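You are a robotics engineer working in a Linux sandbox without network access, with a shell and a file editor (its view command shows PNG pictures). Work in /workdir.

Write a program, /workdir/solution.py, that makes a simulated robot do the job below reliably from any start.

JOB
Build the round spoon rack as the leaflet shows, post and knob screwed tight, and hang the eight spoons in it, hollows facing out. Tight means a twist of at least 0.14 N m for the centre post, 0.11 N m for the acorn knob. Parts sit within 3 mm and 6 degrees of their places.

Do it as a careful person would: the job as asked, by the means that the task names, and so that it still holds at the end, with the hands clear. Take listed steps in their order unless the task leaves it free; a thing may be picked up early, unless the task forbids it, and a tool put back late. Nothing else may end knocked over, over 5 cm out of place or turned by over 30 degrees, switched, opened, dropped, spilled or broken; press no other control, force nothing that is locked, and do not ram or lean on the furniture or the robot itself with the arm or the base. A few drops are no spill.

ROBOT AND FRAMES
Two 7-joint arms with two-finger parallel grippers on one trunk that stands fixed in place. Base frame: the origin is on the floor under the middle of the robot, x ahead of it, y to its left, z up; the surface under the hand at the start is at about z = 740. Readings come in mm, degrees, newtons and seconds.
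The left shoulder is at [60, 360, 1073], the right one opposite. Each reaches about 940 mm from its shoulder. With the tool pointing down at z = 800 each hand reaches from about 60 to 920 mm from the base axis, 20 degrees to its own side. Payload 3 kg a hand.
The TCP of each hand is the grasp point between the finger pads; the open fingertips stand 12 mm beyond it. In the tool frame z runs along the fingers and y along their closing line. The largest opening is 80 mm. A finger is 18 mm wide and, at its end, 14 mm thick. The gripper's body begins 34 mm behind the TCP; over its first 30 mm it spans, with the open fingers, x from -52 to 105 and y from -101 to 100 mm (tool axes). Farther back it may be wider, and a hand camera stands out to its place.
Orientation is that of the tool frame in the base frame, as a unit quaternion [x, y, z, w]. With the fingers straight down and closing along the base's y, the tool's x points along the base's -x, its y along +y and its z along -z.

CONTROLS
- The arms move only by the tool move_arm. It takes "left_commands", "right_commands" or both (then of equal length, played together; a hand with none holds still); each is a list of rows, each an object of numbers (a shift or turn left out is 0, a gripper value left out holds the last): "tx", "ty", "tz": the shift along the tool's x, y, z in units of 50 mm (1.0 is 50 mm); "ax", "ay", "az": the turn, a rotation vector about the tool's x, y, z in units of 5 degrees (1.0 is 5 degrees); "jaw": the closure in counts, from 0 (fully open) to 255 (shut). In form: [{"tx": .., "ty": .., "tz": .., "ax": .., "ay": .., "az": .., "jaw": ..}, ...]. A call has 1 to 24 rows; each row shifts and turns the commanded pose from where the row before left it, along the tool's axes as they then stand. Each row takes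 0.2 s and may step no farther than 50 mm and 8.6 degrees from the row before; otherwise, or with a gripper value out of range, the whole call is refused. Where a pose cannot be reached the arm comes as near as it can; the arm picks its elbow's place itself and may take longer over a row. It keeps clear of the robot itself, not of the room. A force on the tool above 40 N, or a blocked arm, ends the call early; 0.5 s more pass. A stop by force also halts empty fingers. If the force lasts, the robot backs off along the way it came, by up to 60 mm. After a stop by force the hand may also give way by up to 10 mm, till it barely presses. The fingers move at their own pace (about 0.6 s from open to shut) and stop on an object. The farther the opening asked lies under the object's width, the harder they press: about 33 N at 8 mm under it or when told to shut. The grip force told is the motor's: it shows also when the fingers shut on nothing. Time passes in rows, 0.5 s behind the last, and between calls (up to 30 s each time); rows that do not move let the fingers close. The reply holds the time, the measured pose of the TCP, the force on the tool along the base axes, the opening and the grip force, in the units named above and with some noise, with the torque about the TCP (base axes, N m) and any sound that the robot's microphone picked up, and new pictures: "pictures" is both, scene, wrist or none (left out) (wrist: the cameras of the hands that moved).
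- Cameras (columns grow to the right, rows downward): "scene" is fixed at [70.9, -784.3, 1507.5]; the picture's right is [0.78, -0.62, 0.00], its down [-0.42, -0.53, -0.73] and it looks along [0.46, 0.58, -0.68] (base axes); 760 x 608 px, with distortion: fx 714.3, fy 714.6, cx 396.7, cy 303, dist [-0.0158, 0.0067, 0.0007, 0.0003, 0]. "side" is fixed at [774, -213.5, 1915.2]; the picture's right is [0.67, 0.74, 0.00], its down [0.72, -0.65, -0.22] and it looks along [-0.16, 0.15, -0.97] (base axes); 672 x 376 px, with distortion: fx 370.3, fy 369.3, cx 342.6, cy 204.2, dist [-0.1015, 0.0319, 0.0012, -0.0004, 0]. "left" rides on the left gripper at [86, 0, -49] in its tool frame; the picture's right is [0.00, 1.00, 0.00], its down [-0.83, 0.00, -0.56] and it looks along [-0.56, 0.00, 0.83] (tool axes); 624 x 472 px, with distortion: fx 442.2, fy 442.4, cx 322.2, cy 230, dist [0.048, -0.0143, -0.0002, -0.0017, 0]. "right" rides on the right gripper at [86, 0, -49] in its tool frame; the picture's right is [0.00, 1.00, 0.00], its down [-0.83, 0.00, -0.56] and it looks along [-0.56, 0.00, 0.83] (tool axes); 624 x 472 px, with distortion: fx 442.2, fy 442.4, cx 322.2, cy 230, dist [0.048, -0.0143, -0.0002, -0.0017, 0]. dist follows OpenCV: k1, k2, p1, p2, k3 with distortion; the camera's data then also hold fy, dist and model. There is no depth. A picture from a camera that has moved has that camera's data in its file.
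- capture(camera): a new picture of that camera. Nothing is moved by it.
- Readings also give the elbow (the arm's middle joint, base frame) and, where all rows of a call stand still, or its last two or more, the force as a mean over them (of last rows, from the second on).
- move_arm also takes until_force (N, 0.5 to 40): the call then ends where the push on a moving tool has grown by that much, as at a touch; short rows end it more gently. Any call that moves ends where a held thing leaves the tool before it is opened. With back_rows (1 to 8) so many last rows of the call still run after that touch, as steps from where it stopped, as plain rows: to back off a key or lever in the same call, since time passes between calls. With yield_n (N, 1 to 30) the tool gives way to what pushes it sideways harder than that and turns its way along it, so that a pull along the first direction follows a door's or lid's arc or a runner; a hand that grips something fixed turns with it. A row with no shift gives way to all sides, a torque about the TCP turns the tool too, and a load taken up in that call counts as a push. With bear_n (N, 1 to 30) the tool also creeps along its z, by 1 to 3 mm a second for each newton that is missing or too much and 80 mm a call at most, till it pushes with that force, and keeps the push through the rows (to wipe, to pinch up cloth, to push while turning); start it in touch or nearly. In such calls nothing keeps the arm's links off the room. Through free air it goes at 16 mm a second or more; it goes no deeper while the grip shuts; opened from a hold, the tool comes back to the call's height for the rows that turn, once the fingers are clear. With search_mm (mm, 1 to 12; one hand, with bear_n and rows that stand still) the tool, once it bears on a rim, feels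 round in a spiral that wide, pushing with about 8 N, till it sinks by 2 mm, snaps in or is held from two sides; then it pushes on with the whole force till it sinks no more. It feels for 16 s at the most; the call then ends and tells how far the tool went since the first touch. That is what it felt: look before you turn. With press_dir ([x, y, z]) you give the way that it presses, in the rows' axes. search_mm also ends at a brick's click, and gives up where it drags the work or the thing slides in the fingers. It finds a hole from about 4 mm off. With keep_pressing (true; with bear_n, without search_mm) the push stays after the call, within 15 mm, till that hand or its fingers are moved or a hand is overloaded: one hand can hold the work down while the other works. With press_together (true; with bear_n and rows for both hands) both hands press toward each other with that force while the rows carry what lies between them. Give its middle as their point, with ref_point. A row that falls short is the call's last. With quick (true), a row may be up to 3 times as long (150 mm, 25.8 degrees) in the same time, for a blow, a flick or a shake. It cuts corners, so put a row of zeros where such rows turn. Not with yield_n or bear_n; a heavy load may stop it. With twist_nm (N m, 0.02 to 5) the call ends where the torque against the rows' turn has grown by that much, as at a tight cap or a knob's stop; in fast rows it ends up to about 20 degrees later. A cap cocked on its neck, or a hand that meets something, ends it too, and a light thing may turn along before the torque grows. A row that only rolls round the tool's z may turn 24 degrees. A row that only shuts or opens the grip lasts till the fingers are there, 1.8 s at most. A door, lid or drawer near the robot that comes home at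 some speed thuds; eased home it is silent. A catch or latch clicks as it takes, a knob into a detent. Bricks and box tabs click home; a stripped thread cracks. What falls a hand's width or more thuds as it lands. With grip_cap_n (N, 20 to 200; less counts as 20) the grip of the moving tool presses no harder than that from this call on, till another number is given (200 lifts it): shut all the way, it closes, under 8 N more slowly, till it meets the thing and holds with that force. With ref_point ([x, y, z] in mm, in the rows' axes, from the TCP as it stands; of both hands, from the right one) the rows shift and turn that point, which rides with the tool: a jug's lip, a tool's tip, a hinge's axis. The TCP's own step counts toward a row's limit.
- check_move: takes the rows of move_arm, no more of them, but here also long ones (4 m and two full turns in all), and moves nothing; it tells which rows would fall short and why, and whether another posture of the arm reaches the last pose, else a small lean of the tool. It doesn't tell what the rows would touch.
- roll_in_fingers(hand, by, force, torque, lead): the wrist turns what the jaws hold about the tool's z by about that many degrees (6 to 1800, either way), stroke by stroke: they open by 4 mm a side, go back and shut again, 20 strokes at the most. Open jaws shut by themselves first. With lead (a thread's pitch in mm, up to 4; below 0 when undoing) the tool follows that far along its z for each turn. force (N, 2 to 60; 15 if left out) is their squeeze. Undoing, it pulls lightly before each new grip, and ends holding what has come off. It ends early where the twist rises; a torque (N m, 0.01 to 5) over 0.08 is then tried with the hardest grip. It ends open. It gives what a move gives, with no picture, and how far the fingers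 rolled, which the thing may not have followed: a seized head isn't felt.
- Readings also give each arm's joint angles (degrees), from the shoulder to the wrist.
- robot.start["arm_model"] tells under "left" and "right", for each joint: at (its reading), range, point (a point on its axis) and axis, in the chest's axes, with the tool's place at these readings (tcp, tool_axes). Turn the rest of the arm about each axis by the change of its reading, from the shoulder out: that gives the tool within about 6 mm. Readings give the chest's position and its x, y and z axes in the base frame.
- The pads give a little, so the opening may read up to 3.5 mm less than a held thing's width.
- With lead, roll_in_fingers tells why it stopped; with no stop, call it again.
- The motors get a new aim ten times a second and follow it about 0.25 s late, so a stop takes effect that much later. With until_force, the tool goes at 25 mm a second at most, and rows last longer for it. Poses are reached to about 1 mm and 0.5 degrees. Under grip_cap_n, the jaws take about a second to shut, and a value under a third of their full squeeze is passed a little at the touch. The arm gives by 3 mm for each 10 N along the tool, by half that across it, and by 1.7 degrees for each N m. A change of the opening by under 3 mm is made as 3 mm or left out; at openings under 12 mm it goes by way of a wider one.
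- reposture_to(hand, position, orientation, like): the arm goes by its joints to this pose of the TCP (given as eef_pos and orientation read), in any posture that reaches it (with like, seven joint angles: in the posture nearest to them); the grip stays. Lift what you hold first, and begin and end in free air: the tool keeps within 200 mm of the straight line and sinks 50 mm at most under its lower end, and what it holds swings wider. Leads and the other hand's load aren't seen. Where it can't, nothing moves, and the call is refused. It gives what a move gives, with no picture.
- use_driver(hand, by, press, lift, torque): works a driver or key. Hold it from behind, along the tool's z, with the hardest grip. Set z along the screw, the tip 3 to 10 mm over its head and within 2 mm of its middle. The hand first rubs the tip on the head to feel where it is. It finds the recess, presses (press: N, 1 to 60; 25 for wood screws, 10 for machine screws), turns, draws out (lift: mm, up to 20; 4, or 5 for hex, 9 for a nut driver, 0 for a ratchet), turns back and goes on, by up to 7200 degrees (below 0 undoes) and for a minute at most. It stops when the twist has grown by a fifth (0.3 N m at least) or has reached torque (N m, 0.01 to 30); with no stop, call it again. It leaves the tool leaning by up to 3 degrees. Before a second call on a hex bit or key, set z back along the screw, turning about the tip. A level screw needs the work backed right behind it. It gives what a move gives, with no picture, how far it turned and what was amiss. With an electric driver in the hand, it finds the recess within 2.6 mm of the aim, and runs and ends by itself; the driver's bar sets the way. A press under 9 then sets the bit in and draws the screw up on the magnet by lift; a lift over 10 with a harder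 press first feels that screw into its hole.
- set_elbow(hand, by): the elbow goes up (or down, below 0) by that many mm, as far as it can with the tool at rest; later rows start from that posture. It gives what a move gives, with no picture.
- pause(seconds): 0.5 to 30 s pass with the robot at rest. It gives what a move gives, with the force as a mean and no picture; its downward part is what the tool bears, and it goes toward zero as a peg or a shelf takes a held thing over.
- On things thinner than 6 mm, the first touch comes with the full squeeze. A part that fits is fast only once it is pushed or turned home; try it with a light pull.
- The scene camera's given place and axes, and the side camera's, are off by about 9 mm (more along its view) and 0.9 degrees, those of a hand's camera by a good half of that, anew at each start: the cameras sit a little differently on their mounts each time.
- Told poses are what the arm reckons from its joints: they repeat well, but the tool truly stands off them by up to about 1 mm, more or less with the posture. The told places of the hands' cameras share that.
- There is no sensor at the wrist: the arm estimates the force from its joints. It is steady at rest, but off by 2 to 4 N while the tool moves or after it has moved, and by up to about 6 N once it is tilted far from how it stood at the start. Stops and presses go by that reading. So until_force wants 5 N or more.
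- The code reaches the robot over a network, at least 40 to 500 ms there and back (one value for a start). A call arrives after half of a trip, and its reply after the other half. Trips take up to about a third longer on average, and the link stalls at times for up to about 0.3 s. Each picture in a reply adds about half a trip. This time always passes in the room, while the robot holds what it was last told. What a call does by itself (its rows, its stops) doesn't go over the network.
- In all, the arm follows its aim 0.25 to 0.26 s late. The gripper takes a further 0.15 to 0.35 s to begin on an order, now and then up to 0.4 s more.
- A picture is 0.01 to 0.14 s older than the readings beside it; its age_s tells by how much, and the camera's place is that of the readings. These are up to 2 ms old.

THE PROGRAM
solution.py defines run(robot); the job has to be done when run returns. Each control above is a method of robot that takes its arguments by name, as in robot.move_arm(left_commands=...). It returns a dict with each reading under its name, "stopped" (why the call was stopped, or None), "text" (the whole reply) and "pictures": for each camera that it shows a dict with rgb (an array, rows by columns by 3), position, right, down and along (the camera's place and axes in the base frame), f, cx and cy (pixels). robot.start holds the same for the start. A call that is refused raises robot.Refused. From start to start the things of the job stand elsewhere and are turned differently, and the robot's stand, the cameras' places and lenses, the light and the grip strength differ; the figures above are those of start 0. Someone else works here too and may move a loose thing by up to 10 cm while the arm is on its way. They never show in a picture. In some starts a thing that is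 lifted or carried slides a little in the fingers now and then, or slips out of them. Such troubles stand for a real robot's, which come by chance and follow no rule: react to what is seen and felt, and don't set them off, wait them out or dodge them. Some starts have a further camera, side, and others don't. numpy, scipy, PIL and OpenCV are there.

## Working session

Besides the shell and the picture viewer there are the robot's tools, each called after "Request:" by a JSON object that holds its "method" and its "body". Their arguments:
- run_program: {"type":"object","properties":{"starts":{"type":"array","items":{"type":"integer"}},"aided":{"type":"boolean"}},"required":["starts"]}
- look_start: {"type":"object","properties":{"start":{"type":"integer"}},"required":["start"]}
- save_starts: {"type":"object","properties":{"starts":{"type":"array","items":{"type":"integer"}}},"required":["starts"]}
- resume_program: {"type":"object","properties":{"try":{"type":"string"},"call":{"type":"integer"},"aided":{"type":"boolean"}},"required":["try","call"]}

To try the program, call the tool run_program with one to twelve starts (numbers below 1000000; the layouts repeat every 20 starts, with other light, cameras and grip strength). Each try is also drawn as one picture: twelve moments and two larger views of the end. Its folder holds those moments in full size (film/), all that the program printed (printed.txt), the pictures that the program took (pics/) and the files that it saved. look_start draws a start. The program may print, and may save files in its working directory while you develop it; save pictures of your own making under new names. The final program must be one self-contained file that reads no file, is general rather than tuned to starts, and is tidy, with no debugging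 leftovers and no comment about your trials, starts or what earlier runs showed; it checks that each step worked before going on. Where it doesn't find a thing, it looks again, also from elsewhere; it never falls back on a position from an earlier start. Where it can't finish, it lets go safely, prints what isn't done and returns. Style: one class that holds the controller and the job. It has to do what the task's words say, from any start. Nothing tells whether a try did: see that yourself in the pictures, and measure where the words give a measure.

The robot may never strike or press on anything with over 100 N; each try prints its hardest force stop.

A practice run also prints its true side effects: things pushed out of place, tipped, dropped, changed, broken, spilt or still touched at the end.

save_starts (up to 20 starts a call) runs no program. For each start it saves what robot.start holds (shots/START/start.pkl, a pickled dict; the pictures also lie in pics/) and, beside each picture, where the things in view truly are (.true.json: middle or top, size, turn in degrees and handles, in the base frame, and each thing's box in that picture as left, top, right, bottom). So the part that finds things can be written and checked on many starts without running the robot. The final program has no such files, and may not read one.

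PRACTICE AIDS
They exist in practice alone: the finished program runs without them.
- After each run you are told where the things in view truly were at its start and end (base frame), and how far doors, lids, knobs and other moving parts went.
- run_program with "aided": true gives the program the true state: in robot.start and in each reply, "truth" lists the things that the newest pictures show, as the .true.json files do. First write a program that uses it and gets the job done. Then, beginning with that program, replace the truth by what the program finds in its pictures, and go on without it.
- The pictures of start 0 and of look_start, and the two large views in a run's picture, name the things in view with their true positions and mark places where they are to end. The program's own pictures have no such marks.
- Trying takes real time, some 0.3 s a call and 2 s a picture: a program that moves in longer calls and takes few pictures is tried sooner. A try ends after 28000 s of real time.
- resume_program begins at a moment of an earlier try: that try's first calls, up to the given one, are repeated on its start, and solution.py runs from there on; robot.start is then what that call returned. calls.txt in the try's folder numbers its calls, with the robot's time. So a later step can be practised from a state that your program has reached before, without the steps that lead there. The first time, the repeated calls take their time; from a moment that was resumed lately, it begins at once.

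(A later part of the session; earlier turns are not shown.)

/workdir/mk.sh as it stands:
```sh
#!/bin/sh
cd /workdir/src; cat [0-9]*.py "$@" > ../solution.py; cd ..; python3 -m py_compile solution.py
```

```bash
cd /workdir && cat src/20_vision.py
```

```text
# ---------------------------------------------------------------- pictures

def ramp(value, low, high):
    return np.clip((value - low) / (high - low), 0, 1)


def table_colour(pictures):
    """The colour of the table top: the bluest large area of the pictures."""
    colours = np.concatenate([cv2.blur(p["rgb"], (5, 5))[::6, ::6].reshape(-1, 3) for p in pictures]) + 4.0
    blueness = colours[:, 2] / colours[:, 0]
    return np.median(colours[blueness > np.percentile(blueness, 60)], 0)


def place_camera(picture, mount):
    """The camera of a picture; mount (shift and turn in its own axes) corrects the told place."""
    axes = Rotation.from_matrix(np.array([picture["right"], picture["down"], picture["along"]]).T).as_matrix()
    matrix = np.array([[picture["f"], 0, picture["cx"]], [0, picture["fy"], picture["cy"]], [0, 0, 1]])
    return Record(picture=picture, matrix=matrix, dist=np.array(picture["dist"], float),
                  position=picture["position"] + axes @ mount[:3], axes=axes @ turn(mount[3:], 1))


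def read_view(picture, mount, table, rack=None):
    """A camera with its picture's colours, taken against the table's, down to the fingertips."""
    view = place_camera(picture, mount)
    view.screens = [(rack[0] + height * Z, radius) for height, radius in RACK_DISCS] if rack else []
    told = place_camera(picture, np.zeros(6))
    tool = told.axes @ np.array([Y, -X, Z]) @ turn(Y, PLUMB)
    rows = int(project(view, told.position + tool @ ([9, 0, 12] - LENS))[1]) - 6
    colour = ((cv2.GaussianBlur(picture["rgb"].astype(np.float32), (0, 0), 0.8) + 4) / table)[:rows]
    bare = colour[..., 0] < 1.17 * colour[..., 2]
    if bare.mean() > 0.15:
        colour /= np.median(colour[bare][::7], 0)
    red, green, blue = np.log(colour).transpose(2, 0, 1)
    wood, hue = ramp(red - blue, 0.5, 0.7), red - 2 * green + blue
    view.colour = colour.astype(np.float32)
    view.shades = {name: shade.astype(np.float32) for name, shade in dict(
        wood=wood, red=wood * ramp(hue, 0.02, 0.1), pale=wood * ramp(hue, 0.15, 0.05) * ramp(red, -0.15, 0.15),
        table=ramp(red - blue, 0.3, 0.15), solid=ramp(red - blue, 0.15, 0.3)).items()}
    return view


def project(view, points):
    local = (points - view.position) @ view.axes
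    x, y = np.moveaxis(local[..., :2] / np.maximum(local[..., 2:], 1), -1, 0)
    k1, k2, p1, p2, _ = view.dist
    r2 = np.minimum(x * x + y * y, 2)
    swell = 1 + k1 * r2 + k2 * r2 * r2
    bent = np.stack([x * swell + 2 * p1 * x * y + p2 * (r2 + 2 * x * x),
                     y * swell + 2 * p2 * x * y + p1 * (r2 + 2 * y * y)], -1)
    return bent * np.diag(view.matrix)[:2] + view.matrix[:2, 2]


def on_level(view, pixels, height):
    """Where the rays through pixels meet a level plane."""
    if not len(pixels):
        return np.zeros((0, 3))
    flat = cv2.undistortPoints(np.array(pixels, float).reshape(-1, 1, 2), view.matrix, view.dist)[:, 0]
    rays = np.c_[flat, np.ones(len(flat))] @ view.axes.T
    return view.position + rays * ((height - view.position[2]) / rays[:, 2:])


def pixels_per_mm(view, points):
    return view.matrix[0, 0] / np.maximum((points - view.position) @ view.axes[:, 2], 30)


def in_sight(view, pixels, margin=3):
    return np.all((pixels >= margin) & (pixels < np.array(view.colour.shape[1::-1]) - margin), -1)


def screened(view, points):
    """Whether the rack stands between the camera and each of the points on the table."""
    rays = view.position - points
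    return sum((length(points + rays * (centre[2] - points[..., 2:]) / rays[..., 2:] - centre) < radius
                for centre, radius in view.screens), np.zeros(points.shape[:-1])) > 0


def sample(image, pixels):
    grid = np.float32(pixels).reshape(len(pixels), -1, 2)
    values = cv2.remap(image, grid, None, cv2.INTER_LINEAR, borderMode=cv2.BORDER_REPLICATE)
    return values.reshape(pixels.shape[:-1] + image.shape[2:])


def disc(radius):
    return cv2.getStructuringElement(cv2.MORPH_ELLIPSE, (2 * int(radius) + 1,) * 2)


# ---------------------------------------------------------------- finding parts

def level_grid(middle, height, reach, cell):
    steps = [np.arange(-extent, extent + cell, cell) for extent in np.broadcast_to(reach, 2)]
    return np.stack(np.broadcast_arrays(middle[0] + steps[0][:, None], middle[1] + steps[1], height), -1)


GROUND = level_grid(WORKSPACE, TABLE, EXTENT, CELL)


def on_ground(chart, points):
    return ndimage.map_coordinates(chart, (points - GROUND[0, 0]).T[:2] / CELL, order=0, mode="nearest")


def level_maps(views, places):
    """The shades at the places of a level grid, each from the view that sees it most steeply."""
    slant = np.full(places.shape[:2], 1.5)
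    maps = {name: np.zeros(slant.shape, np.float32) for name in views[0].shades}
    for view in views:
        pixels, rays = project(view, places), view.position - places
        own = length(rays[..., :2]) / np.abs(rays[..., 2])
        better = in_sight(view, pixels) & (own < slant) & ~screened(view, places)
        slant[better] = own[better]
        for name, shade in view.shades.items():
            maps[name][better] = sample(shade, pixels)[better]
    return maps


def candidates(shape, views, rests, middle, reach, taken=()):
    """Poses around the middle, outside the taken solids, in which the part's shape from above matches the views."""
    cell = 2.0 if shape.radius < 20 else 3.0
    level = placed(shape.middle, (rests[0][0] * Z, rests[0][1]))[2]
    size = int(max(length(((piece - shape.middle) @ rests[0][1].T)[:, :2]).max() for piece in shape.pieces) / cell) + 6
    places = level_grid(middle, level, np.add(reach, size * cell), cell)
    maps = level_maps(views, places)
    own = maps[shape.shade]
    around = maps["table"] + 0.6 * np.maximum(1 - maps["table"] - own, 0)
    places, found = places[size:-size, size:-size], []
    best, chosen = np.zeros(places.shape[:2]), np.zeros(places.shape[:2], int)
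    for number, (_, axes) in enumerate(rests):
        inside = np.zeros((2 * size + 1,) * 2, np.uint8)
        for piece in shape.pieces:
            corners = np.int32(16 * (((piece - shape.middle) @ axes.T)[:, 1::-1] / cell + size))
            cv2.fillConvexPoly(inside, cv2.convexHull(corners), 1, shift=4)
        band = cv2.dilate(inside, disc(3)) - inside
        inside -= cv2.erode(inside, disc(8))
        score = sum(cv2.matchTemplate(shade, np.float32(mask / mask.sum()), cv2.TM_CCORR)
                    for shade, mask in ((own, inside), (around, band))) - 1
        chosen[score > best] = number
        best = np.maximum(best, score)
    for solid, above in product(taken, (0, 10)):
        best[distance_to(solid, places + above * Z) < (14 if shape is SPINDLE and solid.rounding < 20 else 3)] = 0
    while best.max() > 0.25 and len(found) < shape.count + 6:
        peak = np.unravel_index(best.argmax(), best.shape)
        axes = rests[chosen[peak]][1]
        found.append((places[peak] - axes @ shape.middle, axes))
        best[length(places - places[peak]) < min(2 * shape.radius, 100) + 4] = 0
    return found


def spots(view, mark, scale):
    """Pixels of the spots that look like a mark at so many pixels a mm."""
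    sign, radius = mark[0], mark[1] * scale
    colour = cv2.GaussianBlur(view.colour, (0, 0), max(0.4, radius / 5))
    hue = sign * (colour @ np.float32([1, -2, 1])) / cv2.GaussianBlur(colour.mean(2), (0, 0), 2 * radius)
    lift = cv2.morphologyEx(hue, cv2.MORPH_TOPHAT, disc(1.7 * radius + 1))
    peak = cv2.dilate(lift, disc(2 * radius))
    mask = ndimage.binary_fill_holes((lift > 0.45 * peak) & (peak > 0.2))
    _, _, stats, centres = cv2.connectedComponentsWithStats(np.uint8(mask))
    wide, high, area = stats[:, 2:].T
    fitting = (area > 0.6 * radius ** 2) & (area < 9 * radius ** 2) & (area > 0.42 * wide * high)
    return centres[fitting & in_sight(view, centres, 1.3 * radius)]


def nail_pattern(shape, view, height, near, within):
    """The level pose of a wheel that most of the nails in a view agree on, or None."""
    level = shape.marks[shape.marks[:, 2] == shape.marks[0, 2]]
    top = np.r_[near[:2], height + level[0, 2]]
    seen = on_level(view, spots(view, shape.mark, pixels_per_mm(view, top)), top[2])[:, :2]
    best = 5, None
    for heading in np.arange(0, 45, 1.5):
        votes = (seen[:, None] - (level @ turn(Z, heading).T)[:, :2]).reshape(-1, 2)
        votes = votes[length(votes - near[:2]) < within]
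        if len(votes):
            backing = cKDTree(votes).query_ball_point(votes, 2.2, return_length=True)
            if backing.max() > best[0]:
                best = backing.max(), (np.r_[votes[backing.argmax()], height], turn(Z, heading))
    return best[1]


def mark_ties(shape, pose, view, gate):
    """Marks of the part, and the pixels of spots within the gate (mm) of where they should show."""
    points = placed(shape.marks, pose)
    pixels, scale = project(view, points), pixels_per_mm(view, points)
    shown = in_sight(view, pixels, 4) & ((view.position - points) @ pose[1][:, 2 if shape.mark is NAIL else 0] > 0)
    seen = spots(view, shape.mark, np.median(scale[shown])) if shown.any() else []
    if not len(seen):
        return np.zeros((0, 3)), np.zeros((0, 2))
    gaps = cdist(pixels, seen)
    tied = shown & (gaps.min(1) < gate * scale + 0.5) & (gaps.argmin(0)[gaps.argmin(1)] == np.arange(len(pixels)))
    return shape.marks[tied], seen[gaps.argmin(1)[tied]]


def outline(shape, pose, view):
    """Points of the part that lie on its outline in a view, with their pixels and outward normals."""
    found, walls = [], []
    for piece in shape.pieces:
        pixels = project(view, placed(piece, pose))
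        order = cv2.convexHull(np.float32(pixels), returnPoints=False)[:, 0]
        sides = np.roll(pixels[order], -1, 0) - pixels[order]
        normals = sides[:, ::-1] * [1, -1] / (length(sides)[:, None] + 1e-9)
        walls.append((normals, (normals * pixels[order]).sum(1)))
        ends = np.r_[0, np.cumsum(length(sides))]
        side, share = np.divmod(np.interp(np.arange(1, min(ends[-1], 6000), 3), ends, np.arange(len(ends))), 1)
        side, share = side.astype(int), share[:, None]
        found.append(np.c_[piece[order[side]] * (1 - share) + piece[np.roll(order, -1)[side]] * share, normals[side]])
    points, normals = np.hsplit(np.concatenate(found), [3])
    pixels = project(view, placed(points, pose))
    keep = in_sight(view, pixels, 5)
    for wall, offset in walls:
        keep &= ((pixels + normals) @ wall.T > offset).any(1)
    return points[keep], pixels[keep], normals[keep]


def edge_ties(shape, pose, view, gate):
    """Outline points with their normals and the pixel of the part's edge within the gate (mm) of each."""
    points, pixels, normals = outline(shape, pose, view)
    if not len(points):
        return points, normals, pixels, np.zeros(0)
    reach = max(2.5, gate * np.median(pixels_per_mm(view, placed(points, pose))))
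    steps = np.arange(-reach - 2, reach + 2.1, 0.5)
    across = pixels[:, None] + normals[:, None] * steps[:, None]
    colour, shade = sample(view.colour, across), sample(view.shades[shape.shade], across)
    if shape.shade == "wood":
        shade = (shade + sample(view.shades["solid"], across)) / 2
    change = (colour[:, 5:-3] - colour[:, 3:-5]) / colour.mean((1, 2), keepdims=True)
    change = length(change - 0.7 * change.mean(2, keepdims=True))
    # A spindle may stand before its block, which has nearly the same shade.
    beyond = (2 if shape is SPINDLE else 1.2) - shade[:, 8:]
    likely = change * (0.2 + shade[:, :-8]) * beyond / (1 + (steps[4:-4] / reach) ** 2)
    best = steps[4:-4][likely.argmax(1)]
    weight = (change * (np.abs(steps[4:-4] - best[:, None]) < 1.6)) ** 2 + 1e-12
    offset = (weight * steps[4:-4]).sum(1) / weight.sum(1)
    return points, normals, pixels + normals * offset[:, None], ramp(likely.max(1), 0.01, 0.05)


def adjust(misses, change, scale, trust=1.0):
    """Robust least squares for unknowns that are each expected within about 1 of zero."""
    for _ in range(4):
        miss = misses(change)
        gain = (np.array([misses(change + step) for step in 1e-3 * np.eye(len(change))]) - miss) * 1e3
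        weighed = gain * trust / (1 + (miss / scale) ** 2)
        change = change - np.linalg.solve(weighed @ gain.T + 0.2 * np.eye(len(change)), weighed @ miss + 0.2 * change)
    return change


def nudged(pose, change, frame):
    """The pose after a shift along the frame's axes and a turn about them."""
    swing = turn(frame[1] @ change[3:], 1)
    return frame[0] + frame[1] @ change[:3] + swing @ (pose[0] - frame[0]), swing @ pose[1]


def fit(shape, pose, views, play, frame=None, gate=4.0):
    """Moves a pose till the part's marks and outline lie on those in the views.

    play tells how far it may be off, as shifts and turns in the frame. Gives the pose, the number
    of marks that were met and the share of the outline that was.
    """
    def misses(change):
        at = nudged(pose, change * play, frame)
        return np.concatenate(
            [(project(view, placed(points, at)) - pixels).ravel() for view, points, pixels in marks] +
            [((project(view, placed(points, at)) - pixels) * normals).sum(1)
             for view, points, normals, pixels, _ in lines])

    frame, change = frame or (placed(shape.middle, pose), np.eye(3)), np.zeros(6)
    for width in (gate, gate / 2, min(gate / 2, 1.5), 1.0):
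        now = nudged(pose, change * play, frame)
        marks = [(view, *mark_ties(shape, now, view, width)) for view in views]
        lines = [(view, *edge_ties(shape, now, view, width)) for view in views if shape.mark is not NAIL]
        count = 2 * sum(len(tie[1]) for tie in marks)
        sure = np.concatenate([line[4] for line in lines] + [[]])
        scale = np.mean([pixels_per_mm(view, placed(shape.middle, now)) for view in views])
        trust = np.r_[np.ones(count), sure * 25 * len(views) / (len(sure) + 50)]
        change = adjust(misses, change, 0.5 + 0.25 * width * scale, trust)
    miss = np.abs(misses(change))
    return Record(pose=nudged(pose, change * play, frame), marks=(length(miss[:count].reshape(-1, 2)) < 2).sum(),
                  outline=(sure * (miss[count:] < 0.8 + 0.3 * scale)).sum() / (len(sure) + 5))


def worth(match):
    return match.outline + match.marks / 10


def convincing(shape, match, nails=6):
    """Whether a fit shows the part; pale parts on the table are easily taken for each other."""
    if shape.mark is NAIL:
        return match.marks >= nails
    raised = is_upright(match.pose) and match.pose[0][2] > TABLE + 3
    return match.outline > (0.45 if shape.shade != "pale" else 0.55 if raised else 0.68 if shape is SPOON else 0.75)


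def hole_darkness(shape, pose, view):
    """How much less red a wheel is at the places of its holes than between them."""
    spokes = ring(50, 16, 22.5)[:, None] + ring(1.5, 6) + shape.marks[0, 2] * Z
    red = sample(view.colour[..., 0], project(view, placed(spokes, pose))).mean(1)
    return 1 - np.median(red[::2]) / np.median(red[1::2])


def match_lying(shape, pose, view, slack):
    """Fits a spoon or spindle in each of the ways in which it may rest, or else freely, as one that lies across things."""
    def judged(guess, play, rank):
        match = fit(shape, guess, [view], play, gate=5)
        match.worth = worth(match) - 0.2 * (close and shape is SPOON and guess[1][2, 0] > 0) - rank / 25
        return match

    along, matches = 0.64 * shape.height, []
    point = placed(along * Z, pose)
    close = pixels_per_mm(view, point) > 1.5
    for rank, (height, axes) in enumerate(bed for bed in BEDS[shape.name] if abs(bed[0] - point[2]) < 70):
        axes = turn(Z, bearing(pose)) @ axes
        level = height + along * axes[2, 2]
        place = np.r_[point[:2], level] if close else on_level(view, project(view, point), level)[0]
        matches.append(judged((place - along * axes[:, 2], axes), [6, 6, slack, slack / 4, slack / 4, 5], rank * (1 if close else 3)))
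    best = max(matches, key=lambda match: match.worth)
    if 0.3 < best.outline < (0.8 if close else 0.75):
        matches += [judged(guess, [6, 6, 8, 5, 5, 5], 4) for guess in (best.pose, pose)]
    return max(matches, key=lambda match: match.worth)


def match_on_table(shape, pose, view, slack=0.0):
    """Fits a part that rests on the table near a pose; slack is how far the camera may be off."""
    if shape.name in BEDS and not is_upright(pose):
        return match_lying(shape, pose, view, slack)
    if shape.mark is NAIL:
        pose = nail_pattern(shape, view, pose[0][2], pose[0], 25) or pose
        matches = [fit(shape, (pose[0], pose[1] @ turn(Z, half)), [view], [3, 3, slack, 0, 0, 3]) for half in (0, 22.5)]
        return max(matches, key=lambda match: match.marks + 3 * hole_darkness(shape, match.pose, view))
    return fit(shape, pose, [view], [6, 6, slack, 0, 0, 10 * (shape is BLOCK or not is_upright(pose))], gate=6)


def match_tilted(shape, pose, view, pivot, nudges, play):
    """The best fit of an upright part from guesses (rise, tilt about a place on its axis)."""
    frame = placed(pivot * Z, pose), np.eye(3)
    return max((fit(shape, nudged(pose, np.r_[rise * Z, tilt], frame), [view], play, frame, gate=5)
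                for rise, tilt in nudges), key=worth)


def match_nearby(shape, pose, view):
    """The best fit of a part that may be some mm off the pose.

    A spindle may also lean in its hole, and a wheel lie with its rim on something.
    """
    matches = []
    for shift in np.r_[[0 * Z], ring(8, 6)]:
        matches.append(match_on_table(shape, (pose[0] + shift, pose[1]), view))
        if shape.mark is NAIL or worth(matches[-1]) > 0.75 + len(shape.marks) / 10:
            break
    best = tilted = max(matches, key=worth)
    if shape is SPINDLE and is_upright(pose) and best.outline < 0.65:
        tilted = match_tilted(shape, pose, view, 20, product([2], ring(12, 8)), [4, 4, 1.5, 5, 5, 0])
    elif shape.mark is NAIL and best.marks < len(shape.marks) / 3 + 8:
        nudges = [(rise, tilt) for rise in (6, 14) for tilt in ring(np.degrees(rise / shape.radius), 8)]
        tilted = match_tilted(shape, pose, view, 12, nudges, [4, 4, 5, 3, 3, 3])
    return tilted if worth(tilted) > max(worth(best) + 0.25, 0.75) else best


def match_in_views(shape, pose, views, slack):
    """Fits a part in the view that has it nearest to its middle, or in the next if that goes badly."""
    def off_middle(view):
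        return np.abs(2 * project(view, axis) / view.colour.shape[1::-1] - 1).max() + 2 * screened(view, axis).mean()

    axis, matches = placed(np.linspace(0 * Z, shape.height * Z, 5), pose), []
    for view in sorted(views, key=off_middle)[:2]:
        matches.append(match_on_table(shape, pose, view, slack))
        if matches[-1].outline > 0.85 or matches[-1].marks > 20:
            break
    return max(matches, key=worth)


def recognise(shape, poses, views, slack=0.0):
    """Of guessed poses on the table, those that the views bear out, made exact, best first."""
    found = []
    for match in sorted((match_in_views(shape, pose, views, slack) for pose in poses), key=worth, reverse=True):
        gaps = [length(placed(shape.middle, match.pose) - placed(shape.middle, other)) for other in found]
        if convincing(shape, match) and min(gaps, default=np.inf) > 1.6 * shape.radius:
            found.append(match.pose)
    return found


def alike(shape, pose, other):
    """A wheel's pose turned by whole steps till it is most like the other."""
    steps = np.round(heading_of((pose[1].T @ other[1])[:, 0]) / 45) if shape.mark is NAIL else 0
    return pose[0], pose[1] @ turn(Z, 45 * steps)


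def calibrate(shape, poses, sightings, play):
    """The camera's mount from pictures of marks. A sighting is a view and the poses as they seem in it."""
    ties = [(view.picture, number, *mark_ties(shape, pose, view, 1.5))
            for view, seeming in sightings for number, pose in enumerate(seeming) if pose]
    plays = np.array([[5, 5, 12, 1, 1, 1]] + [play] * len(poses))

    def misses(change):
        mount, *nudges = change.reshape(-1, 6) * plays
        moved = [nudged(pose, nudge, (placed(shape.middle, pose), np.eye(3))) for pose, nudge in zip(poses, nudges)]
        return np.concatenate([(project(place_camera(picture, mount), placed(points, moved[number])) - pixels).ravel()
                               for picture, number, points, pixels in ties] + [[0]])

    change = np.zeros(plays.size)
    for scale in (30, 4, 1):
        change = adjust(misses, change, scale)
    miss = np.abs(misses(change))
    return Record(mount=change[:6] * plays[0], met=(miss < 1.5).sum() // 2, share=(miss < 1.5).mean())
```

```bash
cd /workdir && ./mk.sh x_dev.py x3.py && tail -3 solution.py && df -h . | tail -1
```

```text
    return {**out, 'stopped': 'the held thing left the tool'}
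def run(robot):
    builder(robot).do_job()
/dev/vda        252G  7.0G   75G   9% /
```

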